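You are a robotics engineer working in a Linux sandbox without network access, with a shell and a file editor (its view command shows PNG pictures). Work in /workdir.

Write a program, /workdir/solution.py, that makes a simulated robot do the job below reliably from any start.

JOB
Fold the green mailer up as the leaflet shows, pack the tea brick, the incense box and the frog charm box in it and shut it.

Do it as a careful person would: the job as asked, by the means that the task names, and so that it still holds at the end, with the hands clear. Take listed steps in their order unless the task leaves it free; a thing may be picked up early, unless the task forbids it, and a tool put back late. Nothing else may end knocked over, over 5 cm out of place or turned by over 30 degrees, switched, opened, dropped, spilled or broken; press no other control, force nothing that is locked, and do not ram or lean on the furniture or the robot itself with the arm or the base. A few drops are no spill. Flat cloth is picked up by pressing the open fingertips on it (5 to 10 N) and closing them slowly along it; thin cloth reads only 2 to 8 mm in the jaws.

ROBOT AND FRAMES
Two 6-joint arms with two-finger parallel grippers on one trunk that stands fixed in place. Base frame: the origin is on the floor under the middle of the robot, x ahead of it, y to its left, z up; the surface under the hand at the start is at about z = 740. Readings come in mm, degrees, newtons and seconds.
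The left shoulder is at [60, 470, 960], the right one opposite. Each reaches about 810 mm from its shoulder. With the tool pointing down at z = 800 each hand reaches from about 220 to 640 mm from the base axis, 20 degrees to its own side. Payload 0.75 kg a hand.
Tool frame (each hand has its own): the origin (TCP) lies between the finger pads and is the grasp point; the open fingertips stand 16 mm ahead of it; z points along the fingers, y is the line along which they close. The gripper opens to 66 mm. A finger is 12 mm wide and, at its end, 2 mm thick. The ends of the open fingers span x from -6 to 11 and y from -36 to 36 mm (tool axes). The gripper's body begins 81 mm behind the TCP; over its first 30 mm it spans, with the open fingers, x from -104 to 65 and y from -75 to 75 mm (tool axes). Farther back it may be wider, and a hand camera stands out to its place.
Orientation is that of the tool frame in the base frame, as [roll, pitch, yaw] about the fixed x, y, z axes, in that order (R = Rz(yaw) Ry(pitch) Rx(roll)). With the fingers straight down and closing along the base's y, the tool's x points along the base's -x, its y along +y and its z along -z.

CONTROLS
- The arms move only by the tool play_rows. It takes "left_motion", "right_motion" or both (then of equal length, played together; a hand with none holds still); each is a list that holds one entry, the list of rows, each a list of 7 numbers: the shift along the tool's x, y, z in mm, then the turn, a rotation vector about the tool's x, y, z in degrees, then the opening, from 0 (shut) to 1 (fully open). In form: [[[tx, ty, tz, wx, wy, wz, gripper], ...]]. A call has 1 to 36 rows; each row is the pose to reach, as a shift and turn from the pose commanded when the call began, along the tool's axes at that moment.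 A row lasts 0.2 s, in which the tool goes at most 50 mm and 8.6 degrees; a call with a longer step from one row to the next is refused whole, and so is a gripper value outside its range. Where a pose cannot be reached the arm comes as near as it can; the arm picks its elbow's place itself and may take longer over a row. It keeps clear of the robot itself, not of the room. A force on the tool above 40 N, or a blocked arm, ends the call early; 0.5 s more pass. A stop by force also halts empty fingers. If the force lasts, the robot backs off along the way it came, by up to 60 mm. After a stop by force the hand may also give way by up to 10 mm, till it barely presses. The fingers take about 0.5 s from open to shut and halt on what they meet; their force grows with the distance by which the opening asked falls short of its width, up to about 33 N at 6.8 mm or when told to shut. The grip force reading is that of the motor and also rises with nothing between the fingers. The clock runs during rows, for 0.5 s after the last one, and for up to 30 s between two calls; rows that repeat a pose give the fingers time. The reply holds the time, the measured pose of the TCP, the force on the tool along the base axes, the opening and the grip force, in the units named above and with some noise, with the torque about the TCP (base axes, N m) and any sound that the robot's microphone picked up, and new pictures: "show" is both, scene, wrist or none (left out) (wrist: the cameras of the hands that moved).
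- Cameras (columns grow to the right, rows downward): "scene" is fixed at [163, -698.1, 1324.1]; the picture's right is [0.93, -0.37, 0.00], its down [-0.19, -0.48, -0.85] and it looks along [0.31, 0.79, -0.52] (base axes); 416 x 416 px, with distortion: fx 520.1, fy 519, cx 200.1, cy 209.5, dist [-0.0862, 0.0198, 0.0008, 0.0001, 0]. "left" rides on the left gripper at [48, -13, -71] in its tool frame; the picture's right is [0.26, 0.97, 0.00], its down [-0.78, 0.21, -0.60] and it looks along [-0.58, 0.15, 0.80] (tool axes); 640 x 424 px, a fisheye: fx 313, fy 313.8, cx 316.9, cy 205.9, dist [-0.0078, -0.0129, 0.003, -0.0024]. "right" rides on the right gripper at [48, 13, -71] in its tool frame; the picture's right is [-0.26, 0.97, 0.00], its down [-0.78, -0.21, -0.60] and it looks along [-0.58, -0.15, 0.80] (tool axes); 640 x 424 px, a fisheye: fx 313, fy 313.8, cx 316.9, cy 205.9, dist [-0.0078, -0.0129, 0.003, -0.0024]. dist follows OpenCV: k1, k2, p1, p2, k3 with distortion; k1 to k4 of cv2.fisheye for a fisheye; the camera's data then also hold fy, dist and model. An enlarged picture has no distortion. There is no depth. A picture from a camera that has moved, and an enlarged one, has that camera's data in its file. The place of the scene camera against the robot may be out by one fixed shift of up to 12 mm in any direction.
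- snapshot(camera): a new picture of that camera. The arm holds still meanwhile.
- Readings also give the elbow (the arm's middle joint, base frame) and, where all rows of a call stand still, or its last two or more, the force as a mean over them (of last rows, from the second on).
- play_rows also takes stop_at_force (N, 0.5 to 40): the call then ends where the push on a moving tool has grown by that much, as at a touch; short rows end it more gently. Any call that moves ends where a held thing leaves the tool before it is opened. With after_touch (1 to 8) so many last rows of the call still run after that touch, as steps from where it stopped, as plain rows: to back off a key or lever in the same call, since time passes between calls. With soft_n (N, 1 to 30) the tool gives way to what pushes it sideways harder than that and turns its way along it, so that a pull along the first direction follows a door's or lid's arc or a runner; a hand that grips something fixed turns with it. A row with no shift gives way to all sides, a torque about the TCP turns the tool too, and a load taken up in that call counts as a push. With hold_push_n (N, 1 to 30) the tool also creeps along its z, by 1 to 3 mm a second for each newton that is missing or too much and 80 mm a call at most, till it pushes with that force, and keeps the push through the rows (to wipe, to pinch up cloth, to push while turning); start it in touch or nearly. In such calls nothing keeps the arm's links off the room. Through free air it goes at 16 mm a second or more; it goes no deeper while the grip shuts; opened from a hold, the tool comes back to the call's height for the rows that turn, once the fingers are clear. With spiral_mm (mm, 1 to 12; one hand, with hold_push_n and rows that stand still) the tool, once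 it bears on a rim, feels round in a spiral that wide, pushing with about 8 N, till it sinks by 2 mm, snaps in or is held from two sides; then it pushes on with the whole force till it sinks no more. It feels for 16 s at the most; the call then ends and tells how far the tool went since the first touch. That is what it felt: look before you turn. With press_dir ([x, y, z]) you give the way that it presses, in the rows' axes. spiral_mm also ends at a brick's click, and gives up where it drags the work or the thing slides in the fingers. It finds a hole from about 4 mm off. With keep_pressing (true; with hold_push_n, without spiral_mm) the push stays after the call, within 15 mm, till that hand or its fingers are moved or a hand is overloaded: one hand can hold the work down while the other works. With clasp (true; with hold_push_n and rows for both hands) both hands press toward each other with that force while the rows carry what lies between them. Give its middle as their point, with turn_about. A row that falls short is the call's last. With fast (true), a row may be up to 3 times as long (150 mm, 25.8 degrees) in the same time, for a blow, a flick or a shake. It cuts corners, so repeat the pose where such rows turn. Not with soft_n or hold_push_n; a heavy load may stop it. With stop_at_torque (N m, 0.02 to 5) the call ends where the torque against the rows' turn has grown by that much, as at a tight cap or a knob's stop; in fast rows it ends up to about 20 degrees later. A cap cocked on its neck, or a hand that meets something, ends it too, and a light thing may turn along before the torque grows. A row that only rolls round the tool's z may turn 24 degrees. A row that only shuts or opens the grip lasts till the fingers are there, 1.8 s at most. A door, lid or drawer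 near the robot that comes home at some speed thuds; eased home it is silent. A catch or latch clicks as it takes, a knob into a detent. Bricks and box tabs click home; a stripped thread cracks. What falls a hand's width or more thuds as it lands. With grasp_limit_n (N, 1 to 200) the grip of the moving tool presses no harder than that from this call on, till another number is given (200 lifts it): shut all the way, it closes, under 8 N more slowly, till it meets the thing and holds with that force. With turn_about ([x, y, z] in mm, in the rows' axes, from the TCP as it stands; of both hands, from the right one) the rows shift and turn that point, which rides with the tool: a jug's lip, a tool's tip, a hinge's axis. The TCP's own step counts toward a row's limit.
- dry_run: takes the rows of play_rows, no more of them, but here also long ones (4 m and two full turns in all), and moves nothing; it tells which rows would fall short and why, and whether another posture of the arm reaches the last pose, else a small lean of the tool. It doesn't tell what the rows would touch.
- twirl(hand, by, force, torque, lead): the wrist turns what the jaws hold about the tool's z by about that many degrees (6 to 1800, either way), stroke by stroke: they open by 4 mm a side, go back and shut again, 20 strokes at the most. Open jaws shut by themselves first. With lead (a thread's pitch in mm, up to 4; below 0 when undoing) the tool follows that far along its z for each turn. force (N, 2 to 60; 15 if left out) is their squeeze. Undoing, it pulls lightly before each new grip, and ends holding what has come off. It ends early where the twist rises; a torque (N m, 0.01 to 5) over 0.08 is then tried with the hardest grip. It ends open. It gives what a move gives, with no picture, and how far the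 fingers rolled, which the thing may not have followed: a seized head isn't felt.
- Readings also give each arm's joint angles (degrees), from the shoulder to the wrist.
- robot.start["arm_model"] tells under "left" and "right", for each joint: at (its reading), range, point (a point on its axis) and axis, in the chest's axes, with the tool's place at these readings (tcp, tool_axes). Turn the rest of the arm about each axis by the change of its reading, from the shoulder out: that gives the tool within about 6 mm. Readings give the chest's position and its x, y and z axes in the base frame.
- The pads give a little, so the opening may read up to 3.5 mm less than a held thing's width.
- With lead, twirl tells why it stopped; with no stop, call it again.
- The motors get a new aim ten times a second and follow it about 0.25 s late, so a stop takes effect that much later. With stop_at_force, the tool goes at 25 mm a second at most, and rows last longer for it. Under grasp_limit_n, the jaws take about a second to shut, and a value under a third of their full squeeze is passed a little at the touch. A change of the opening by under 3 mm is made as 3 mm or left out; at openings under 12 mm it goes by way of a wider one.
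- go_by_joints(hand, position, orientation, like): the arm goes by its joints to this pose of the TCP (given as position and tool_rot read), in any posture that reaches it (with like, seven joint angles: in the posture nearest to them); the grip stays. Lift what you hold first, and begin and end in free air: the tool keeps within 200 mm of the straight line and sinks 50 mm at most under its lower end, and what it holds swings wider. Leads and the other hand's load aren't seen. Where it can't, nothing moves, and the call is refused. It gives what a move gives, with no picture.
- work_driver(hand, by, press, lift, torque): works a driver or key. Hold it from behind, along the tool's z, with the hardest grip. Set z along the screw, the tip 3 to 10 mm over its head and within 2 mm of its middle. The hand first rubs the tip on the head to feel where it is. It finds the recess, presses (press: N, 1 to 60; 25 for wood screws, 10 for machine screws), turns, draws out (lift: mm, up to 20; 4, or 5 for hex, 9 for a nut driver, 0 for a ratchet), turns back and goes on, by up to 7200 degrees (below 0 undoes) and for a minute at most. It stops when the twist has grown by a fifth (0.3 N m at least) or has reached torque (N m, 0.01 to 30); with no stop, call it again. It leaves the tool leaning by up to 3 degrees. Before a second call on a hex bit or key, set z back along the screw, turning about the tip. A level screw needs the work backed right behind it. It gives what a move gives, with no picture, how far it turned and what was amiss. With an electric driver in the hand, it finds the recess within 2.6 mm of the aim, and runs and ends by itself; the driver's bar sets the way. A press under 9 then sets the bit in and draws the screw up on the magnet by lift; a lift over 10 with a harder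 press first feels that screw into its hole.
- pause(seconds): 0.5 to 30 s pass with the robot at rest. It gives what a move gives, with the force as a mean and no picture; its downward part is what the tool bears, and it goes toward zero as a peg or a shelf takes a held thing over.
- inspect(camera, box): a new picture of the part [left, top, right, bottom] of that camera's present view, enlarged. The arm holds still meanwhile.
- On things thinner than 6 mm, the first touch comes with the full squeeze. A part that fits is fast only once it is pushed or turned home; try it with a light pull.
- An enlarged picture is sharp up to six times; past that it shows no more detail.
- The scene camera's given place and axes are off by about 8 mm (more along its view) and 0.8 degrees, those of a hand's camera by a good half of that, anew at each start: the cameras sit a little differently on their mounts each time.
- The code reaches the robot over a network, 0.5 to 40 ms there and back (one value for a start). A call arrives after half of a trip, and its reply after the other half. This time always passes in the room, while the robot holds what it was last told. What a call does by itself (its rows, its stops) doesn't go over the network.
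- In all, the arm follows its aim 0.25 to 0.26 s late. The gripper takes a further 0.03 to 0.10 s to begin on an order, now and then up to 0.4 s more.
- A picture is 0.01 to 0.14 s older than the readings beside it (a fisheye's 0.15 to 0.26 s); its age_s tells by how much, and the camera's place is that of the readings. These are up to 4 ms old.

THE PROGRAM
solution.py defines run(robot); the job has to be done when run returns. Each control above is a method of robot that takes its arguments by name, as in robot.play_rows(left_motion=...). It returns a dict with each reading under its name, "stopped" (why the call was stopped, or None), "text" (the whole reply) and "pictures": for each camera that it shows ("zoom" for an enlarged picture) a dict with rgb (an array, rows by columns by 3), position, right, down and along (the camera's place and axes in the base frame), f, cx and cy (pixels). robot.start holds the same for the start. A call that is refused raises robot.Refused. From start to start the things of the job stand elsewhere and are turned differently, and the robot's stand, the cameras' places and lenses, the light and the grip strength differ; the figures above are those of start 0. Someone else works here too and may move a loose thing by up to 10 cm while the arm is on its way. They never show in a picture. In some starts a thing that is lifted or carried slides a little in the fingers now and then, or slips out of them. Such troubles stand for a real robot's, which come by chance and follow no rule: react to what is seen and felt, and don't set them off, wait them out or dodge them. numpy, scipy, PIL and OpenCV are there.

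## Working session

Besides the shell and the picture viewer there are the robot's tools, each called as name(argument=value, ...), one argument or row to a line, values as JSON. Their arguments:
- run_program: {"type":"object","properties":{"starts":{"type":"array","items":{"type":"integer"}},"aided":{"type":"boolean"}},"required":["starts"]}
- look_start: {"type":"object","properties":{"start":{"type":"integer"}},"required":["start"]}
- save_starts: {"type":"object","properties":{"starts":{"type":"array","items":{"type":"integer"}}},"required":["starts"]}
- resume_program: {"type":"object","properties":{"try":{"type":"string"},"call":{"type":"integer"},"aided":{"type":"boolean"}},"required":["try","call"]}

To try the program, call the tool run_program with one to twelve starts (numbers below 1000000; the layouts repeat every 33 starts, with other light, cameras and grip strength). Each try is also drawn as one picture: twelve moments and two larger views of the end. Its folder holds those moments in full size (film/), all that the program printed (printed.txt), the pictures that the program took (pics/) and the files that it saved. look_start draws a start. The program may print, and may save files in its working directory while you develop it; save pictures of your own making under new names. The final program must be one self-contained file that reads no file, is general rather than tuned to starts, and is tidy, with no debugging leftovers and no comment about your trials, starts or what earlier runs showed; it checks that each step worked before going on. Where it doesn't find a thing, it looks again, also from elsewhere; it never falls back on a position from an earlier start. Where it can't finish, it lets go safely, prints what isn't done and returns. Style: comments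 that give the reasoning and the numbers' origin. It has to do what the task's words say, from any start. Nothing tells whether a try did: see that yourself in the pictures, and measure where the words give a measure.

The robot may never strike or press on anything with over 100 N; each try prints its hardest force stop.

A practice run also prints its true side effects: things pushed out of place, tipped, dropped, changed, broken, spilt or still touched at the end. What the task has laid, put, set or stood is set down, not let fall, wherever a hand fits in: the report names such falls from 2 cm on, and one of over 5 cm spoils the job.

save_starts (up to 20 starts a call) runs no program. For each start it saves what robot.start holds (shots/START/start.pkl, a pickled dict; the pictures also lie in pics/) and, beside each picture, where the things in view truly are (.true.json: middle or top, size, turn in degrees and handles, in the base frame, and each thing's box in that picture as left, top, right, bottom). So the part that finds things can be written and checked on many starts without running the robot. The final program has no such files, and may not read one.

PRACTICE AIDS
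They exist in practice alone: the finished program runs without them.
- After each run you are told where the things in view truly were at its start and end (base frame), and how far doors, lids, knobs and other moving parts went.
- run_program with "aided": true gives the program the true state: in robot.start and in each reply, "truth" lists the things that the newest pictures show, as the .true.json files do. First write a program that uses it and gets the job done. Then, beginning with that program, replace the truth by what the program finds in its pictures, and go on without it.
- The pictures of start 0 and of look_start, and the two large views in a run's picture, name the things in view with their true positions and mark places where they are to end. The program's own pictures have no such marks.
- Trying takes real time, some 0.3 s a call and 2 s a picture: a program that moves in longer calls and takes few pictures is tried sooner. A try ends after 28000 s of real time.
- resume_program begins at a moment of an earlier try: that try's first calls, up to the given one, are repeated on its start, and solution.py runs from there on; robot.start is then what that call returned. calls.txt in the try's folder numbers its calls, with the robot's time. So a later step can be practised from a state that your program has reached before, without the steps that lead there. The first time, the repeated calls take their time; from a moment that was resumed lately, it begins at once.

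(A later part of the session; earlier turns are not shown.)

```bash
cd /workdir/src; cat a_math.py b_arm.py c_card.py
```

```text
import itertools
import re

import cv2
import numpy as np
from scipy.optimize import least_squares
from scipy.spatial import KDTree
from scipy.spatial.transform import Rotation

# Units are mm, degrees and newtons throughout.
X, Y, UP = np.eye(3)
NONE = np.zeros(3)
TABLE, TABLE_EDGE = 740.0, 250  # the height of its top, and an x beyond which there is sure to be table


class Trouble(Exception):
    """A step did not work; the text says what is amiss."""


def vec(*numbers):
    return np.array(numbers, float)


def sin(angle):
    return np.sin(np.radians(angle))


def cos(angle):
    return np.cos(np.radians(angle))


def atan2(y, x):
    return np.degrees(np.arctan2(y, x))


def wrap(angle):
    return (angle + 180) % 360 - 180


def norm(v):
    return float(np.linalg.norm(v))


def turn(vector):
    return Rotation.from_rotvec(np.radians(vector)).as_matrix()


def turn_of(matrix):
    return np.degrees(Rotation.from_matrix(matrix).as_rotvec())


def ry(angle):
    c, s = cos(angle), sin(angle)
    return np.array([[c, 0, s], [0, 1, 0], [-s, 0, c]])


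def rz(angle):
    c, s = cos(angle), sin(angle)
    return np.array([[c, -s, 0], [s, c, 0], [0, 0, 1]])


def upright(yaw, lean_x=0, lean_y=0):
    """A tool that points down with its camera looking toward `yaw` (it closes across that way),
    then leant so that the wrist goes toward +x and +y by the given angles."""
    return turn([-lean_y, lean_x, 0]) @ rz(yaw) @ ry(180)


def steps(first, last, most):
    """Values after `first` up to `last`, at most `most` apart."""
    return np.linspace(first, last, int(np.ceil(abs(last - first) / most - 1e-9)) + 1)[1:]


# ---------------------------------------------------------------------------------------------------------------
# Arms and hands

# The hand in its tool frame, measured in the cameras' pictures. A finger tapers: for each z, its least and
# greatest x and its thickness. The blocks are the finger rail, the motor, the two cameras and the wrist.
TIP = vec(3.5, 0, 16)
FINGER = np.array([(-72, -23, 24, 31), (-62, -23, 24, 31), (-50, -31, 32, 27), (-41, -27, 28, 26), (-29, -22, 21, 23),
                   (-14, -14.5, 16, 16.5), (4, -6, 11, 8), (10, -2.5, 8, 4.5), (16, .5, 6.5, 1.5)])
BLOCKS = np.array([[(-30, -79, -98), (30, 79, -72)], [(-42, -36, -135), (35, 36, -72)],
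                   [(35, -24, -92), (63, 24, -70)], [(-118, -23, -130), (-75, 23, -97)],
                   [(-85, -20, -136), (-40, 20, -110)], [(-30, -30, -230), (30, 30, -135)]], float)
# The trunk's deck overhangs the near edge of the table: how far it juts out, and its lower and upper side.
DECK = (175, 815, 855)


def block_points(low, high, spacing=12):
    axes = [np.linspace(a, b, int((b - a) / spacing) + 2) for a, b in zip(low, high)]
    points = np.stack(np.meshgrid(*axes, indexing='ij'), -1).reshape(-1, 3)
    return points[((points == low) | (points == high)).any(1)]


BODY_POINTS = np.vstack([block_points(*block) for block in BLOCKS])
FINGER_POINTS = np.array([(x, y, z) for z, a, b, t in FINGER for x in np.linspace(a, b, 4) for y in (0, t / 2, t)])


def hand_points(tcp, axes, grip):
    finger = FINGER_POINTS + 33 * grip * Y
    return np.vstack([finger, finger * [1, -1, 1], BODY_POINTS]) @ axes.T + tcp


def hand_distance(tcp, axes, grip, points):
    """How near the given points come to a hand; 0 where one is inside it, and 50 at most."""
    local = (points - tcp) @ axes
    local = local[(np.abs(local + (28, 0, 107)) < (140, 130, 173)).all(1)]
    if not len(local):
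        return 50.0
    outside = np.maximum(np.abs(local - BLOCKS.mean(1)[:, None]) - np.diff(BLOCKS, axis=1) / 2, 0)
    body = np.sqrt(np.einsum('bpk,bpk->bp', outside, outside).min())
    x, y, z = local[:, 0], np.abs(local[:, 1]) - 33 * grip, local[:, 2]
    low, high, thick = (np.interp(z, FINGER[:, 0], FINGER[:, k]) for k in (1, 2, 3))
    gaps = np.c_[.9 * np.maximum(low - x, x - high), np.maximum(-y, .9 * (y - thick)), np.maximum(z - 16, -72 - z)]
    return min(body, np.linalg.norm(np.maximum(gaps, 0), axis=1).min(), 50.0)


def deck_distance(points):
    front, low, high = DECK
    above = np.maximum(points[:, 2] - high, low - points[:, 2])
    return np.hypot(np.maximum(points[:, 0] - front, 0), np.maximum(above, 0)).min()


def leaflet_distance(points):
    """The leaflet leans back by 30 degrees behind the work, so the hands keep on this side of such a plane."""
    return ((580 - points[:, 0]) * cos(30) + (points[:, 2] - TABLE) * sin(30)).min()


def clutter_distance(points):
    """Other people's things stand at the table's two ends, up to 130 mm high."""
    return np.maximum(330 - np.abs(points[:, 1]), points[:, 2] - TABLE - 130).min()


class Arm:
    """One arm: its kinematics, its calibration and what it was last told."""

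    REAL = [0, 1, 3, 4, 5, 6]  # the third of the seven joints listed is fixed

    def __init__(self, start, name):
        model = start['arm_model'][name]
        points = np.array(model['point'])[self.REAL]
        self.name, self.sign = name, 1 if name == 'left' else -1
        self.limits = np.array(model['range'])[self.REAL]
        self.shoulder = points[1] + np.round(start['chest position'])
        upper = points[2] - points[1]
        self.upper, self.fore = norm(upper), norm(points[4] - points[2])
        self.reach = norm(model['tcp'] - points[4])
        self.kink = atan2(norm(upper[:2]), upper[2]) - model['at'][1]
        # What the readings are off by: six joint zeros, the arm's foot, the camera's place and its turn.
        self.errors = np.zeros(15)
        self.read(start)
        self.goal, self.sent = self.q.copy(), self.q.copy()
        self.grip, self.push = self.gap / 66, NONE
        self.load = None  # the item that it carries

    def chain(self, q):
        """TCP, tool axes, and a point and the axis of each joint."""
        waist = rz(-self.sign * q[0])
        forearm = waist @ ry(q[1] + q[2])
        rolled = forearm @ rz(-self.sign * q[3])
        tool = rolled @ ry(q[4]) @ rz(-self.sign * q[5])
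        elbow = self.shoulder + self.upper * waist @ vec(sin(q[1] + self.kink), 0, cos(q[1] + self.kink))
        wrist = elbow + self.fore * forearm[:, 2]
        points = np.array([self.shoulder, self.shoulder, elbow, wrist, wrist, wrist])
        axes = np.array([-self.sign * UP, waist[:, 1], waist[:, 1], -self.sign * forearm[:, 2], rolled[:, 1],
                         -self.sign * tool[:, 2]])
        return wrist + self.reach * tool[:, 2], tool, points, axes

    def jacobian(self, q):
        tcp, _, points, axes = self.chain(q)
        return np.vstack([np.radians(np.cross(axes, tcp - points).T), axes.T])

    def read(self, reply):
        """Take the readings over. The pose is given more finely than the joints, so it refines them."""
        if self.name + '_position' not in reply:
            return
        q = np.array(reply[self.name + '_joint angles'])[self.REAL]
        tcp, tool = self.chain(q)[:2]
        seen = Rotation.from_euler('xyz', reply[self.name + '_tool_rot'], degrees=True).as_matrix()
        miss = np.r_[reply[self.name + '_position'] - tcp, turn_of(seen @ tool.T)]
        weight = vec(10, 10, 10, 20, 20, 20)
        system = np.vstack([self.jacobian(q) * weight[:, None], 30 * np.eye(6)])
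        self.q = q + np.linalg.lstsq(system, np.r_[miss * weight, np.zeros(6)], rcond=None)[0]
        self.gap = reply[self.name + '_finger_gap']
        self.force = np.array(reply[self.name + '_wrist_force'])

    def pose(self, q, errors=None):
        """Where the TCP and its axes truly are when the joints read q."""
        errors = self.errors if errors is None else errors
        tcp, tool = self.chain(q + errors[:6])[:2]
        return tcp + errors[6:9], tool

    def postures(self, tcp, tool):
        """The joint readings that give this true pose: none, or the wrist bent either way."""
        to_wrist = tcp - self.errors[6:9] - self.reach * tool[:, 2] - self.shoulder
        span, bearing = norm(to_wrist), atan2(to_wrist[1], to_wrist[0])
        if span > self.upper + self.fore - 2 or span < 100:
            return []
        slope = atan2(norm(to_wrist[:2]), to_wrist[2])
        upper = slope - np.degrees(np.arccos((self.upper ** 2 + span ** 2 - self.fore ** 2) / (2 * self.upper * span)))
        fore = slope + np.degrees(np.arccos((self.fore ** 2 + span ** 2 - self.upper ** 2) / (2 * self.fore * span)))
        rest = (rz(bearing) @ ry(fore)).T @ tool
        roll, bend = atan2(rest[1, 2], rest[0, 2]), atan2(norm(rest[:2, 2]), rest[2, 2])
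        spin = atan2(rest[2, 1], -rest[2, 0])
        found = [vec(-self.sign * bearing, upper - self.kink, fore - upper + self.kink, -self.sign * wrap(roll + half),
                     way * bend, -self.sign * wrap(spin + half)) - self.errors[:6] for half, way in ((0, 1), (180, -1))]
        return [q for q in found if self.margin(q) > 1]

    def margin(self, q):
        return min((q - self.limits[:, 0]).min(), (self.limits[:, 1] - q).min())

    def ease(self, q):
        """Degrees to spare before a joint's stop, or the stretched elbow or wrist, where control gets poor."""
        return min(self.margin(q) + 15, abs(q[4]), q[2] - self.kink)

    def command(self, q, heading):
        """The joints to ask for so that the soft arm is at q and exerts self.push, its joints going the ways `heading`.

        Sag, friction band and stiffness (N m per degree) are fitted to the gap between commands and readings.
        """
        tcp, _, points, axes = self.chain(q)
        at_wrist, at_tcp = (-(np.cross(p - points, UP) * axes).sum(1) for p in (points[4], tcp))
        sag = vec(0, -1.22 * at_wrist[1] / 400, -.33 * at_wrist[2] / 250, -.0023 * at_tcp[3], -.001 * at_tcp[4], 0)
        band = vec(.18, 1.05 * at_wrist[1] / 400, .4 * at_wrist[2] / 250, .15, .25, .15)
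        torque = np.cross(axes, tcp - points) @ self.push / 1000
        # Under load the friction is less sure, so a lead that would take from the push is left out.
        heading = np.where(heading * torque < -.3, 0, heading)
        return q + sag + band * heading + torque / vec(2.6, 3.8, 6.2, 1.1, 2.2, .5)

    def camera(self, picture, q, errors=None):
        """A picture of the hand's camera, with the camera put where it truly was."""
        errors = self.errors if errors is None else errors
        (read_at, read_axes), (at, axes) = self.chain(q)[:2], self.pose(q, errors)
        change = axes @ turn(errors[12:]) @ read_axes.T
        place = at + axes @ (read_axes.T @ (picture['position'] - read_at) + errors[9:12])
        return dict(picture, position=place, **{k: change @ picture[k] for k in ('right', 'down', 'along')})


# ---------------------------------------------------------------------------------------------------------------
# The mailer
#
# Its frame has the origin on the table under the middle of the base, x toward the lid and y to the left. The
# die-cut was measured in enlarged pictures of the flat blank. The card is 3 mm thick and hinges about its middle.

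CARD = 3.0
WALL, LID, TUCK, TUCK_END = 50.5, 117.6, 215.0, 277.7  # creases and end along x
EAR, WING, SIDE, TOP, INNER, INNER_END = 84.9, 77.1, 88.3, 155.2, 162.1, 228.1  # and along y
SIDE_CREASES = [('side', 1), ('top', 1), ('inner', 1)]
# Where the mailer is worked on (x, y, yaw): aslant while it is flat and long, then square before the robot.
SLANT_PLACES, SQUARE_PLACE = [(350, -8, 45), (350, 8, -45)], (396, 0, 0)
BASE_POINTS = [(6, -40), (6, -20), (0, -40), (0, -20), (0, -55)]


def both(half):
    return half + [(x, -y) for x, y in half[::-1]]


def mirrored(outline, x=1, y=1):
    return [(a * x, b * y) for a, b in outline][::x * y]


def die_cut():
    """For each panel: the one it hangs on, the way from that to it, its crease's distance that way, its outline."""
    ear = [(116, EAR), (114.6, 106.7), (99.8, 132.1), (58, 132.1), (54.1, 128.2), (53.8, EAR)]
    wing = [(210.2, WING), (189.2, 135.8), (162, 135.8), (138.9, 115.7), (126.6, 99.5), (121.3, 85.1), (120.3, WING)]
    panels = {
        'base': (None, X, 0, both([(WALL, SIDE), (-WALL, SIDE)])),
        'front': ('base', -X, WALL, both([(-WALL, 86), (-117.8, 86), (-117.8, 10.8), (-110, 7.7), (-107, 2)])),
        'back': ('base', X, WALL, both([(LID, 86), (WALL, 86)])),
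        'lid': ('back', X, LID, both([(TUCK, 78.1), (LID, 78.1)])),
        'tuck': ('lid', X, TUCK, both([(TUCK_END, 51.1), (274.6, 61.4), (266.3, 69.6), (255.8, 72.8), (TUCK, 72.8)]))}
    for s in (1, -1):
        panels['front ear', s] = ('front', s * Y, EAR, mirrored(ear, -1, s))
        panels['back ear', s] = ('back', s * Y, EAR, mirrored(ear, 1, s))
        panels['wing', s] = ('lid', s * Y, WING, mirrored(wing, 1, s))
        panels['side', s] = ('base', s * Y, SIDE, mirrored([(52, SIDE), (52, TOP), (-52, TOP), (-52, SIDE)], 1, s))
        panels['top', s] = (('side', s), s * Y, TOP, mirrored([(48, TOP), (48, INNER), (-48, INNER), (-48, TOP)], 1, s))
        panels['inner', s] = (('top', s), s * Y, INNER, mirrored(
            [(48, INNER), (45, INNER_END), (9, INNER_END), (8, 231.2), (-8, 231.2), (-9, INNER_END), (-45, INNER_END),
             (-48, INNER)], 1, s))
    return {name: (parent, way, crease, np.c_[outline, np.full(len(outline), CARD / 2)])
            for name, (parent, way, crease, outline) in panels.items()}


def fill(outline, spacing=7):
    """Points over a flat panel and along its edges."""
    low, high = outline.min(0), outline.max(0)
    contour = outline[:, :2].astype(np.float32)
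    inside = [(x, y, CARD / 2) for x in np.arange(low[0], high[0], spacing) for y in np.arange(low[1], high[1], spacing)
              if cv2.pointPolygonTest(contour, (x, y), False) > 0]
    edges = [np.linspace(a, b, int(norm(b - a) / spacing) + 2) for a, b in zip(outline, np.roll(outline, -1, 0))]
    return np.vstack([np.reshape(inside, (-1, 3))] + edges)


PANELS = die_cut()
PANEL_POINTS = {name: fill(panel[3]) for name, panel in PANELS.items()}


def folded(folds, axes=np.eye(3), shift=NONE):
    """For each panel the turn and shift that take it from the flat blank to its place."""
    placed = {None: (axes, shift)}
    for name, (parent, way, crease, _) in PANELS.items():
        axes, shift = placed[parent]
        hinge, fold = way * crease + UP * CARD / 2, turn(np.cross(way, UP) * folds.get(name, 0))
        placed[name] = axes @ fold, shift + axes @ (hinge - fold @ hinge)
    return placed


def set_after(angle):
    """Where a crease comes to rest after being bent this far: it keeps a good half, beyond the first 10 degrees."""
    return .57 * max(angle - 10, 0)


class Flap:
    """Creases that are bent together, and the point of a panel's cut edge by which they are worked."""

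    def __init__(self, creases, panel, edge):
        self.creases, self.panel, self.edge = creases, panel, edge
        self.way = PANELS[panel][1]

    def along(self, angle):
        """The way from the crease to the edge, when the flap is bent by `angle`."""
        return self.way * cos(angle) + UP * sin(angle)

    def tool(self, stance, lean):
        """A hand that leans the flap's way. The stance tells how far it looks, and leans, to the left of that."""
        look, aside = stance
        return turn(np.cross(UP, self.way) * lean) @ rz(atan2(self.way[1], self.way[0])) @ upright(look, 0, aside)


class Mailer:
    """Where the mailer lies and how far each crease is folded."""

    def __init__(self, x, y, yaw, folds=()):
        self.x, self.y, self.yaw = x, y, yaw
        self.folds = {**dict.fromkeys(PANELS, 0.0), **dict(folds)}

    @property
    def origin(self):
        return vec(self.x, self.y, TABLE)

    def changed(self, changes):
        """A copy with other values for 'x', 'y', 'yaw' or folds."""
        place = [changes.get(k, getattr(self, k)) for k in ('x', 'y', 'yaw')]
        return Mailer(*place, {name: changes.get(name, fold) for name, fold in self.folds.items()})

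    def value(self, key):
        return self.folds[key] if key in self.folds else getattr(self, key)

    def placements(self):
        return folded(self.folds, rz(self.yaw), self.origin)

    def cloud(self, without=()):
        placed = self.placements()
        return np.vstack([points @ placed[name][0].T + placed[name][1] for name, points in PANEL_POINTS.items()
                          if name not in without] + [np.zeros((0, 3))])


ASIDE = (0, 12, -12, 24, -24)
STANCES = list(itertools.product((90, -90), ASIDE))  # in which the jaws close across a flap's edge
FRONT_FLAP = Flap(['front'], 'front', (-117.8, 45))
TUCK_FLAP = Flap(['tuck'], 'tuck', (TUCK_END, 20))
INNER_FLAP = Flap(SIDE_CREASES[1:], ('inner', 1), (22, INNER_END))


class Item:
    """One of the three small boxes. Its yaw is that of its long side; the jaws close across that."""

    def __init__(self, name, length, width, height):
        self.name, self.size = name, vec(length, width, height)
        self.at, self.yaw = None, 0.  # the middle of its underside, in the base frame

    def cloud(self):
        half = self.size * (.5, .5, 0)
        return block_points(-half, self.size - half, 8) @ rz(self.yaw).T + self.at
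```

```bash
cd /workdir/src; cat d_see.py e_move.py f_job.py
```

```text
# ---------------------------------------------------------------------------------------------------------------
# Seeing the mailer

def project(picture, points):
    """Pixels of points given in the base frame."""
    offset = np.atleast_2d(points) - picture['position']
    x, y, z = (offset @ picture[k] for k in ('right', 'down', 'along'))
    k = picture.get('dist')
    if picture.get('model') == 'fisheye':
        radius = np.hypot(x, y) + 1e-9
        angle = np.arctan2(radius, z)
        inner = np.minimum(angle, 1.3) ** 2  # the lens's polynomial means nothing outside the picture
        scale = angle * (1 + inner * (k[0] + inner * (k[1] + inner * (k[2] + inner * k[3])))) / radius
        u, v = x * scale, y * scale
    else:
        u, v = x / np.maximum(z, 1), y / np.maximum(z, 1)
        if k is not None:
            square = np.minimum(u * u + v * v, 1)
            scale = 1 + square * (k[0] + square * k[1])
            u, v = u * scale, v * scale
    return np.c_[picture['f'] * u + picture['cx'], picture.get('fy', picture['f']) * v + picture['cy']]


def developed(picture):
    """The picture with two more layers: how green and how bright each pixel is."""
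    rgb = cv2.GaussianBlur(picture['rgb'].astype(np.float32), (0, 0), .7) + 6
    return dict(picture, green=2 * rgb[..., 1] / (rgb[..., 0] + rgb[..., 2]) - 1, bright=rgb.mean(2))


def sample(layer, pixels, outside=-1.):
    pixels = pixels.astype(np.float32)
    rows = pixels.reshape(-1, 1, 2) if pixels.ndim == 2 else pixels
    found = cv2.remap(layer, rows[..., 0], rows[..., 1], cv2.INTER_LINEAR, borderValue=outside)
    return found.reshape(pixels.shape[:-1])


def shifted(picture, change):
    spin = turn(change[3:])
    return dict(picture, position=picture['position'] + change[:3],
                **{k: spin @ picture[k] for k in ('right', 'down', 'along')})


def search_blank(pictures, cell=4):
    """The flat blank's rough place: the best match of its shape with the green seen on the table."""
    x, y = np.meshgrid(np.arange(-200, 960, cell), np.arange(-640, 640, cell), indexing='ij')
    ground = np.stack([x, y, np.full(x.shape, TABLE + CARD)], -1).reshape(-1, 3)
    votes = np.zeros(x.shape, np.float32)
    for picture in pictures:
        pixels = project(picture, ground).reshape(*x.shape, 2)
        green, bright = sample(picture['green'], pixels), sample(picture['bright'], pixels)
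        votes += np.where(green > .25, 1, np.where(bright > 90, -1, 0))  # the dark arms tell nothing
    votes = np.clip(votes / 2, -1, 1)
    half, best = 320 // cell, (-1e9,)
    for yaw in range(-180, 180, 3):
        shape = np.zeros((2 * half + 1,) * 2, np.float32)
        for panel in PANELS.values():
            cv2.fillPoly(shape, [np.int32((panel[3] @ rz(yaw).T)[:, 1::-1] / cell + half + .5)], 1)
        shape = 2 * shape - cv2.dilate(shape, np.ones((13, 13)))
        _, score, _, (column, row) = cv2.minMaxLoc(cv2.matchTemplate(votes, shape, cv2.TM_CCORR) / np.abs(shape).sum())
        best = max(best, (score, x[row + half, 0], y[0, column + half], yaw))
    return Mailer(*map(float, best[1:])), best[0]


def edge_samples(outline, spacing=3):
    """Points along a panel's edges, and the edges' directions."""
    found = []
    for a, b in zip(outline, np.roll(outline, -1, 0)):
        length = norm(b - a)
        if length > 6:
            along = (b - a) / length
            found += [(a + s * along, along) for s in np.linspace(2, length - 2, int(length / spacing))]
    return np.array(found)


PANEL_EDGES = {name: edge_samples(panel[3]) for name, panel in PANELS.items()}


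def skyline(picture, mailer):
    """Where the model's green meets the background: panels, points on the flat blank, pixels, outward normals."""
    mask = np.zeros(picture['green'].shape, np.float32)
    names, flat, pixels, normals = [], [], [], []
    placed = mailer.placements()
    for name in PANELS:
        axes, shift = placed[name]
        face = UP * CARD / 2 * np.sign((picture['position'] - shift) @ axes[:, 2] - CARD / 2)
        points, along = PANEL_EDGES[name][:, 0] + face, PANEL_EDGES[name][:, 1]
        at, ahead, outside = (project(picture, (points + step) @ axes.T + shift)
                              for step in (0, along, np.cross(along, UP)))
        cv2.fillPoly(mask, [np.int32(at * 8)], 1, shift=3)
        normal = (ahead - at)[:, ::-1] * [1, -1]
        normal *= (np.sign(((outside - at) * normal).sum(1)) / (np.linalg.norm(normal, axis=1) + 1e-9))[:, None]
        names += [list(PANELS).index(name)] * len(at)
        flat.append(points), pixels.append(at), normals.append(normal)
    flat, pixels, normals = map(np.vstack, (flat, pixels, normals))
    across = sample(mask, pixels[:, None] + normals[:, None] * vec(-4, 2.5, 5, 8)[:, None])
    keep = (across[:, 0] > .5) & (np.abs(across[:, 1:]).max(1) < .1)
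    return np.array(names)[keep], flat[keep], pixels[keep], normals[keep]


def match_skyline(picture, mailer, span):
    """Pairs points of the model's skyline with the nearest step from green to table within `span` pixels."""
    names, flat, pixels, normals = skyline(picture, mailer)
    is_green = picture['green'] > .25
    if not len(names) or is_green.sum() < 200:
        return names[:0], flat[:0], pixels[:0], normals[:0]
    level, light = np.median(picture['green'][is_green]), np.median(picture['bright'][is_green])
    walk = np.arange(-span - 3, span + 3.1, .5)
    line = pixels[:, None] + normals[:, None] * walk[:, None]
    green, bright = sample(picture['green'], line) / level, sample(picture['bright'], line) / light
    # Half the card's greenness marks the edge; 3 pixels on it must be neither green nor the dark of a hand.
    step = ((green[:, 6:-7] > .5) & (green[:, 7:-6] <= .5) & (green[:, :-13] > .7) & (green[:, 13:] < .3)
            & (bright[:, 13:] > .8))
    nearest = np.where(step, np.abs(walk[6:-7]), 1e9).argmin(1)
    rows = np.arange(len(names))
    before, after = green[rows, nearest + 6], green[rows, nearest + 7]
    found = pixels + normals * (walk[nearest + 6] + .5 * (before - .5) / np.maximum(before - after, 1e-6))[:, None]
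    keep = step.any(1)
    return names[keep], flat[keep], found[keep], normals[keep]


def edge_misses(picture, mailer, matches):
    names, flat, found, normals = matches
    placed = mailer.placements()
    axes, shift = (np.array([placed[name][k] for name in PANELS])[names] for k in (0, 1))
    return ((project(picture, np.einsum('nij,nj->ni', axes, flat) + shift) - found) * normals).sum(1)


def robust_fit(misses, first, span):
    return least_squares(misses, first, loss='soft_l1' if span > 8 else 'cauchy', f_scale=max(.7, span / 6))


def fit_camera(picture, mailer, spans):
    """The picture with its camera moved so that the model lies on the blank, or None if it won't."""
    change = np.zeros(6)
    for span in spans:
        matches = match_skyline(shifted(picture, change), mailer, span)
        if len(matches[0]) < 80:
            return None
        fit = robust_fit(lambda c: np.r_[edge_misses(shifted(picture, c), mailer, matches), c[:3] / 30, c[3:] / 8],
                         change, span)
        change = fit.x
    return shifted(picture, change) if np.median(np.abs(fit.fun)) < .4 else None


def fit_arms(views, mailer):
    """Finds the arms' errors and the blank's place from views (arm, joints, picture); returns the place and how
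    many views of the worse arm agree with it."""
    arms = list({arm.name: arm for arm, _, _ in views}.values())
    # How large each error may be: the wrist sags most, and the foot is tied loosely since only the gap between
    # the two arms matters.
    spread = np.tile([.5, .5, .5, 1.5, 3, .5, 8, 3, 2, 3, 3, 3, .5, .5, .5], len(arms))
    for spans in ((40, 25, 15, 8, 5, 3), (20, 10, 5, 3, 3)):
        fitted = [(arm, q, picture, fit_camera(arm.camera(picture, q), mailer, spans)) for arm, q, picture in views]
        fitted = [view for view in fitted if view[3]]

        def misses(values):
            errors = dict(zip(arms, values[3:].reshape(-1, 15)))
            spin, origin = rz(values[2] - mailer.yaw), vec(*values[:2], TABLE)
            found = []
            for arm, q, picture, seen in fitted:
                camera = arm.camera(picture, q, errors[arm])
                found += [camera['position'] - origin - spin @ (seen['position'] - mailer.origin),
                          120 * sum(np.cross(spin @ seen[k], camera[k]) for k in ('right', 'down', 'along'))]
            return np.r_[np.ravel(found), values[3:] / spread]

        first = np.r_[mailer.x, mailer.y, mailer.yaw, np.ravel([arm.errors for arm in arms])]
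        fit = least_squares(misses, first, loss='soft_l1')
        for arm, errors in zip(arms, fit.x[3:].reshape(-1, 15)):
            arm.errors = errors
        mailer = Mailer(*fit.x[:3])
    agree = np.abs(fit.fun[:6 * len(fitted)]).reshape(-1, 6).max(1) < 4
    return mailer, min(sum(ok and view[0] is arm for ok, view in zip(agree, fitted)) for arm in arms)


# ---------------------------------------------------------------------------------------------------------------
# Moving the hands

class Pose:
    """A hand's pose in the mailer's frame: the point midway between the fingertips, the tool's axes, the opening
    (0 to 1) and the force that the hand is to exert."""

    def __init__(self, at, axes, grip=0., push=NONE):
        self.at, self.axes, self.grip, self.push = np.array(at, float), axes, grip, np.array(push, float)

    def moved(self, step=NONE, **changes):
        return Pose(**{**vars(self), 'at': self.at + step, **changes})

    def turned(self, point, vector):
        spin = turn(vector)
        return Pose(point + spin @ (self.at - point), spin @ self.axes, self.grip, self.push)


def finger_at(point, axes, toward, grip=1., push=NONE):
    """The pose that puts the end of one finger's pad at `point`: the finger that the other lies `toward` from."""
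    return Pose(point + axes[:, 1] * np.sign(axes[:, 1] @ toward) * 33 * grip, axes, grip, push)


class Hands:
    """Moves the two hands. Poses are written for the left hand and side; face(-1) mirrors them for the right."""

    PARK = vec(5, -25, 125, 0, 75, 0)  # joints: folded up high over the arm's own side
    PACE = vec(2.2, 2.2, 1.6, .9, 1, .8) / 6  # rows per degree of each joint: about 25 mm a row at the hand

    def __init__(self, robot):
        self.robot = robot
        self.arms = {1: Arm(robot.start, 'left'), -1: Arm(robot.start, 'right')}
        self.mailer, self.things, self.locked = None, {}, set()  # locked: the sides whose tabs have clicked
        self.station = None  # where the mailer is to lie for the step at hand
        self.stirred = True  # whether a hand has moved since the last look
        self.items = [Item('tea brick', 75, 46, 17), Item('incense box', 70, 36, 16), Item('frog charm box', 48, 44, 17)]
        self.face(1)

    def face(self, side):
        self.side, self.mirror = side, np.diag([1., side, 1.])
        self.own, self.other = self.arms[side], self.arms[-side]

    def call(self, control, **arguments):
        reply = getattr(self.robot, control)(**arguments)
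        for arm in self.arms.values():
            arm.read(reply)
        if re.search('heard:.*click', reply['text']):
            self.locked.add(self.side)
        self.stirred |= control != 'snapshot'
        return reply

    def photo(self, arm):
        picture = developed(self.call('snapshot', camera=arm.name)['pictures'][arm.name])
        return arm, arm.q.copy(), picture

    @property
    def frame(self):
        return rz(self.mailer.yaw) @ self.mirror

    def to_base(self, pose):
        axes = self.frame @ pose.axes @ self.mirror
        return self.mailer.origin + self.frame @ pose.at - axes @ TIP, axes

    def pose_of(self, arm, q):
        tcp, axes = arm.pose(q)
        return Pose(self.frame.T @ (tcp + axes @ TIP - self.mailer.origin), self.frame.T @ axes @ self.mirror,
                    arm.grip, self.frame.T @ arm.push)

    def where(self, arm):
        return self.pose_of(arm, arm.q)

    def aim(self, arm):
        return self.pose_of(arm, arm.goal)

    def by_joints(self, arm, q):
        tcp, axes = arm.chain(q)[:2]
        self.call('go_by_joints', hand=arm.name, position=tcp.tolist(), like=np.insert(q, 2, 0).tolist(),
                  orientation=Rotation.from_matrix(axes).as_euler('xyz', degrees=True).tolist())
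        arm.sent = q

    def anchor(self, arm, q=None):
        """Rows count from the pose last commanded, which is unknown at first and after a stop. A move by joints
        makes it known: to the command q, or else to where the arm stands."""
        if q is None:
            arm.goal, arm.push = arm.q.copy(), NONE
        try:
            self.by_joints(arm, arm.command(arm.q, 0) if q is None else q)
        except self.robot.Refused:
            arm.sent = arm.command(arm.q, 0)

    def track(self, arm, poses, speed=15, spin=5, q=None):
        """Rows (joints, opening, force) along straight lines through the poses, from the arm's goal or from q."""
        last, q = (self.aim(arm), arm.goal) if q is None else (poses[0], q)
        rows = []
        for pose in poses:
            change = turn_of(last.axes.T @ pose.axes)
            for k in steps(0, 1, 1 / max(1, norm(pose.at - last.at) / speed, norm(change) / spin)):
                between = Pose(last.at + k * (pose.at - last.at), last.axes @ turn(k * change))
                nearby = [p for p in arm.postures(*self.to_base(between)) if np.abs(p - q).max() < 45]
                if not nearby:
                    raise Trouble(f'the {arm.name} hand cannot reach {between.at.round()}')
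                q = nearby[0]
                rows.append((q, last.grip + k * (pose.grip - last.grip),
                             self.frame @ (last.push + k * (pose.push - last.push))))
            last = pose
        return rows

    def play(self, tracks, slips=True, **options):
        """Plays rows for one or both arms ({arm: rows}), after checking that the hands miss each other."""
        count = max(map(len, tracks.values())) + 3  # the last rows let the arms settle
        tracks = {arm: rows + rows[-1:] * (count - len(rows)) for arm, rows in tracks.items()}
        for k in range(count - 3):
            states = [tracks[arm][k] if arm in tracks else (arm.goal, arm.grip) for arm in self.arms.values()]
            left, right = [(*arm.pose(state[0]), state[1]) for arm, state in zip(self.arms.values(), states)]
            if hand_distance(*left, hand_points(*right)) < 3:
                raise Trouble('the hands would meet')
        commands = {}
        for arm, rows in tracks.items():
            commands[arm], since, heading, still = [(arm.sent, arm.grip)], arm.goal.copy(), np.zeros(6), 0
            for q, grip, arm.push in rows:
                # Friction opposes the way that each joint goes. At rest it fades, and a lead kept up against it
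                # would turn into some 10 N on whatever the hand touches.
                still = still + 1 if np.allclose(q, arm.goal, atol=1e-3) else 0
                went = np.abs(q - since) > .05
                heading[went], since[went], arm.goal = np.sign(q - since)[went], q[went], q
                heading *= still < 2
                commands[arm].append((arm.command(q, heading), grip))
        # A row may go 50 mm and 8.6 degrees; longer ones are split, for both arms alike.
        rows = {arm: [] for arm in tracks}
        for k in range(count):
            ends = [(*arm.chain(c[k][0])[:2], *arm.chain(c[k + 1][0])[:2]) for arm, c in commands.items()]
            parts = max(1, *(max(norm(b - a) / 45, norm(turn_of(m.T @ n)) / 8) for a, m, b, n in ends))
            for arm, c in commands.items():
                rows[arm] += [(c[k][0] + s * (c[k + 1][0] - c[k][0]), c[k + 1][1]) for s in steps(0, 1, 1 / parts)]
        first, count = 0, len(rows[arm])
        while first < count:
            motions = {}
            for arm in rows:
                start, axes = arm.chain(arm.sent)[:2]
                motion = []
                for arm.sent, arm.grip in rows[arm][first:first + 36]:
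                    tcp, tool = arm.chain(arm.sent)[:2]
                    motion.append(np.r_[axes.T @ (tcp - start), turn_of(axes.T @ tool), np.clip(arm.grip, 0, 1)].tolist())
                motions[arm.name + '_motion'] = [motion]
            try:
                reply = self.call('play_rows', **motions, **options)
            except self.robot.Refused as refusal:
                reply = {'stopped': str(refusal), 'text': ''}
            slipped = re.search(r'row (\d+).*held thing left', reply['text'])
            first += int(slipped[1]) if slipped else 36
            if slipped and slips:
                # Card that gives way between the fingers counts as a lost grasp, which slackens both arms.
                first = min(first, count - 1)
                for arm in sorted(self.arms.values(), key=lambda arm: arm in rows):
                    self.anchor(arm, rows[arm][first - 1][0] if arm in rows else arm.sent)
            elif reply['stopped'] or 'short' in reply['text']:
                for arm in self.arms.values():
                    self.anchor(arm)
                    arm.grip = 0 if arm.load else arm.gap / 66
                raise Trouble(f'a move was cut short: {reply["stopped"] or "out of reach"}')

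    def go(self, arm, *poses, speed=15, spin=5, **options):
        self.play({arm: self.track(arm, poses, speed, spin)}, **options)

    def go_both(self, own, other, speed=15, spin=5):
        self.play({arm: self.track(arm, poses, speed, spin) for arm, poses in ((self.own, own), (self.other, other))})

    def obstacles(self, arm, without=()):
        """Points on all that the arm has to miss: the mailer, the other things and the other arm."""
        other = self.arms[-arm.sign]
        elbow, wrist = other.chain(other.goal)[2][2:4]
        clouds = [hand_points(*other.pose(other.goal), other.grip), *self.things.values()]
        clouds += [np.linspace(elbow, wrist, 15) + 30 * way for way in (X, -X, UP, -UP)]
        return np.vstack(clouds + ([self.mailer.cloud(without)] if self.mailer else []))

    def room(self, arm, q, grip, cloud):
        """The hand's distance from the nearest obstacle, from the table and from what surrounds the work."""
        tcp, axes = arm.pose(q)
        points = hand_points(tcp, axes, grip)
        return min(hand_distance(tcp, axes, grip, cloud), deck_distance(points) - 8, points[:, 2].min() - TABLE,
                   leaflet_distance(points) + 15, clutter_distance(points) + 15)

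    def route(self, arm, goal, grips):
        """Joints, a row apart, that lead to the goal through free air. Two trees of ways are grown from the two ends
        toward random postures till they meet; then corners are cut. Only near a tight end may the way be tight."""
        cloud, ends, dice = self.obstacles(arm), (arm.goal, goal), np.random.default_rng(0)
        rooms = [self.room(arm, end, grip, cloud) for end, grip in zip(ends, grips)]

        def rows_apart(a, b):
            return np.abs((b - a) * self.PACE).max(-1)

        def leg(a, b):
            """The part of the straight way that is free, and whether that is all of it."""
            way = [a + k * (b - a) for k in steps(0, 1, 1 / max(rows_apart(a, b), 1))]
            for k, q in enumerate(way):
                spans = [rows_apart(q, end) for end in ends]
                need = min(25, *(room - .3 * min(abs(room), 25) + 2.5 * max(span - 1, 0) for room, span in zip(rooms, spans)))
                grip = grips[np.argmin(spans)] if min(spans) < 3 else max(grips)
                if arm.margin(q) < 1 or q[2] - arm.kink < 15 or self.room(arm, q, grip, cloud) < need:
                    return way[:k], False
            return way, True

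        def grow(tree, target):
            way = tree[np.argmin(rows_apart(np.array([way[-1] for way in tree]), target))]
            more, whole = leg(way[-1], target)
            tree += [way + more[:k + 1] for k in range(len(more))]
            return way + more, whole

        trees = [[[end]] for end in ends]
        for k in range(600):
            near = (ends[k % 2], self.PARK)[k % 6 > 3]
            first, _ = grow(trees[k % 2], near + dice.normal(size=6) * (k > 1) * dice.uniform(1, 12) / self.PACE)
            second, met = grow(trees[1 - k % 2], first[-1])
            if met:
                rest, way = (first + second[-2::-1])[::1 - 2 * (k % 2)], [arm.goal]
                while len(rest) > 1:
                    cuts = ((n, *leg(rest[0], rest[n])) for n in range(len(rest) - 1, 1, -2))
                    n, more, _ = next((cut for cut in cuts if cut[2]), (1, rest[1:2], True))
                    way, rest = way + more, rest[n:]
                return way[1:]
        raise Trouble(f'no free way for the {arm.name} hand')

    def swing(self, arm, q, grip):
        """Goes to the joints q through free air."""
        if np.allclose(arm.goal, q) and arm.grip == grip:
            return
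        way, jump = self.route(arm, q, (arm.grip, grip)), False
        grips = np.interp(range(len(way)), (min(2, len(way) / 2 - 2), max(len(way) - 4, len(way) / 2 - 1)), (arm.grip, grip))
        # Rows cannot take the wrist through its stretched posture, so those parts are done by joints.
        for stretched, part in itertools.groupby(zip(way, grips, [NONE] * len(way)), key=lambda row: abs(row[0][4]) < 15):
            part = list(part)
            if jump:
                self.by_joints(arm, part[0][0])
                arm.goal = part[0][0]
            if not stretched:
                self.play({arm: part})
            jump = stretched

    def rehearse(self, arm, poses):
        """The best posture for a stroke: degrees to spare along it, and its rows."""
        best = (0, None)
        for q in arm.postures(*self.to_base(poses[0])):
            try:
                rows = self.track(arm, poses, 25, 10, q)
            except Trouble:
                continue
            best = max(best, (min(arm.ease(row[0]) for row in rows), rows), key=lambda option: option[0])
        return best

    def approach(self, arm, poses):
        """Goes to the first of the poses, in the posture that suits the whole stroke."""
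        ease, rows = self.rehearse(arm, poses)
        if ease < 15:
            raise Trouble(f'the {arm.name} hand cannot make its stroke')
        self.swing(arm, rows[0][0], poses[0].grip)

    def park(self, arm):
        self.swing(arm, self.PARK, arm.grip)

    def sweep(self, arm, poses):
        """Points on all that the hand passes through in a stroke."""
        rows = self.rehearse(arm, poses)[1]
        if not rows:
            raise Trouble(f'the {arm.name} hand cannot make its stroke')
        points = np.vstack([hand_points(*arm.pose(q), grip) for q, grip, _ in rows])
        return points[np.unique(np.floor(points / 11), axis=0, return_index=True)[1]]

    def free_poses(self, arm, points, hand, card):
        """Poses of the shut hand on any of the points, the best first: easy, upright, and well clear of the clouds
        of the other hand (the robot itself refuses to come within some 20 mm) and of the card."""
        options = []
        for yaw, lean, way in itertools.product(range(0, 360, 30), (0, 12, 24, 34, 42), range(0, 360, 30)):
            axes = upright(yaw, lean * cos(way), lean * sin(way))
            for rank, point in enumerate(points if lean or not way else []):
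                pose = Pose(vec(*point, CARD)[:3], axes)
                at = self.to_base(pose)
                ease = max(map(arm.ease, arm.postures(*at)), default=0)
                body = BODY_POINTS @ at[1].T + at[0]
                if min(ease, deck_distance(body), leaflet_distance(body) + 20, body[:, 2].min() - TABLE) < 22:
                    continue
                room = min(hand_distance(*at, 0, card), 16)
                room = min(room, hand_distance(*at, 0, hand) - 14) if room > 1 else 0
                if room > 1 and hand_distance(*at, 0, hand) > 19:
                    options.append((room + .2 * min(ease, 40) - .1 * lean - 2 * rank, pose))
        return [pose for _, pose in sorted(options, key=lambda option: -option[0])]

# ---------------------------------------------------------------------------------------------------------------
# The job

class Job(Hands):
    # Joints from which a hand sees the blank. They differ as much as they can, so that the views tell the
    # errors of the arm's joints apart from those of the camera's mount.
    SURVEY = [(45, 5, 100, 0, 65, -20), (69, 39, 59, -36, 85, -112), (39, 54, 42, 9, 90, -144), (26, 30, 98, 51, 77, -43),
              (28, 1, 142, 70, 54, -42), (38, 21, 128, 149, 30, 75), (74, 45, 58, -13, 85, 76), (60, 5, 95, 0, 75, 40)]
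    # From here a hand sees the whole mailer past its open fingers, and is out of the other's way.
    WATCH = (14, 5, 120, 66, 67, 18)
    # From these it sees its own half of the table.
    SEARCH = [(42, -26, 120, -4, 51, 129), (30, 17, 74, 6, 101, 11), (23, 20, 47, 34, 90, 120)]

    def survey(self):
        """Looks at the flat blank from many postures, which places it and calibrates both arms against it."""
        for arm in self.arms.values():
            self.anchor(arm)
        self.park(self.arms[-1])
        for _ in range(3):
            views = []
            for arm in self.arms.values():
                for q in self.SURVEY + [self.SEARCH[0], self.WATCH]:
                    self.swing(arm, vec(*q), 1)
                    views.append(self.photo(arm))
                self.park(arm)
            mailer, _ = search_blank([arm.camera(picture, q) for arm, q, picture in views])
            mailer, agreeing = fit_arms(views, mailer)
            if agreeing >= 6:
                self.mailer = mailer
                return views
        raise Trouble('the flat mailer was not found')
```

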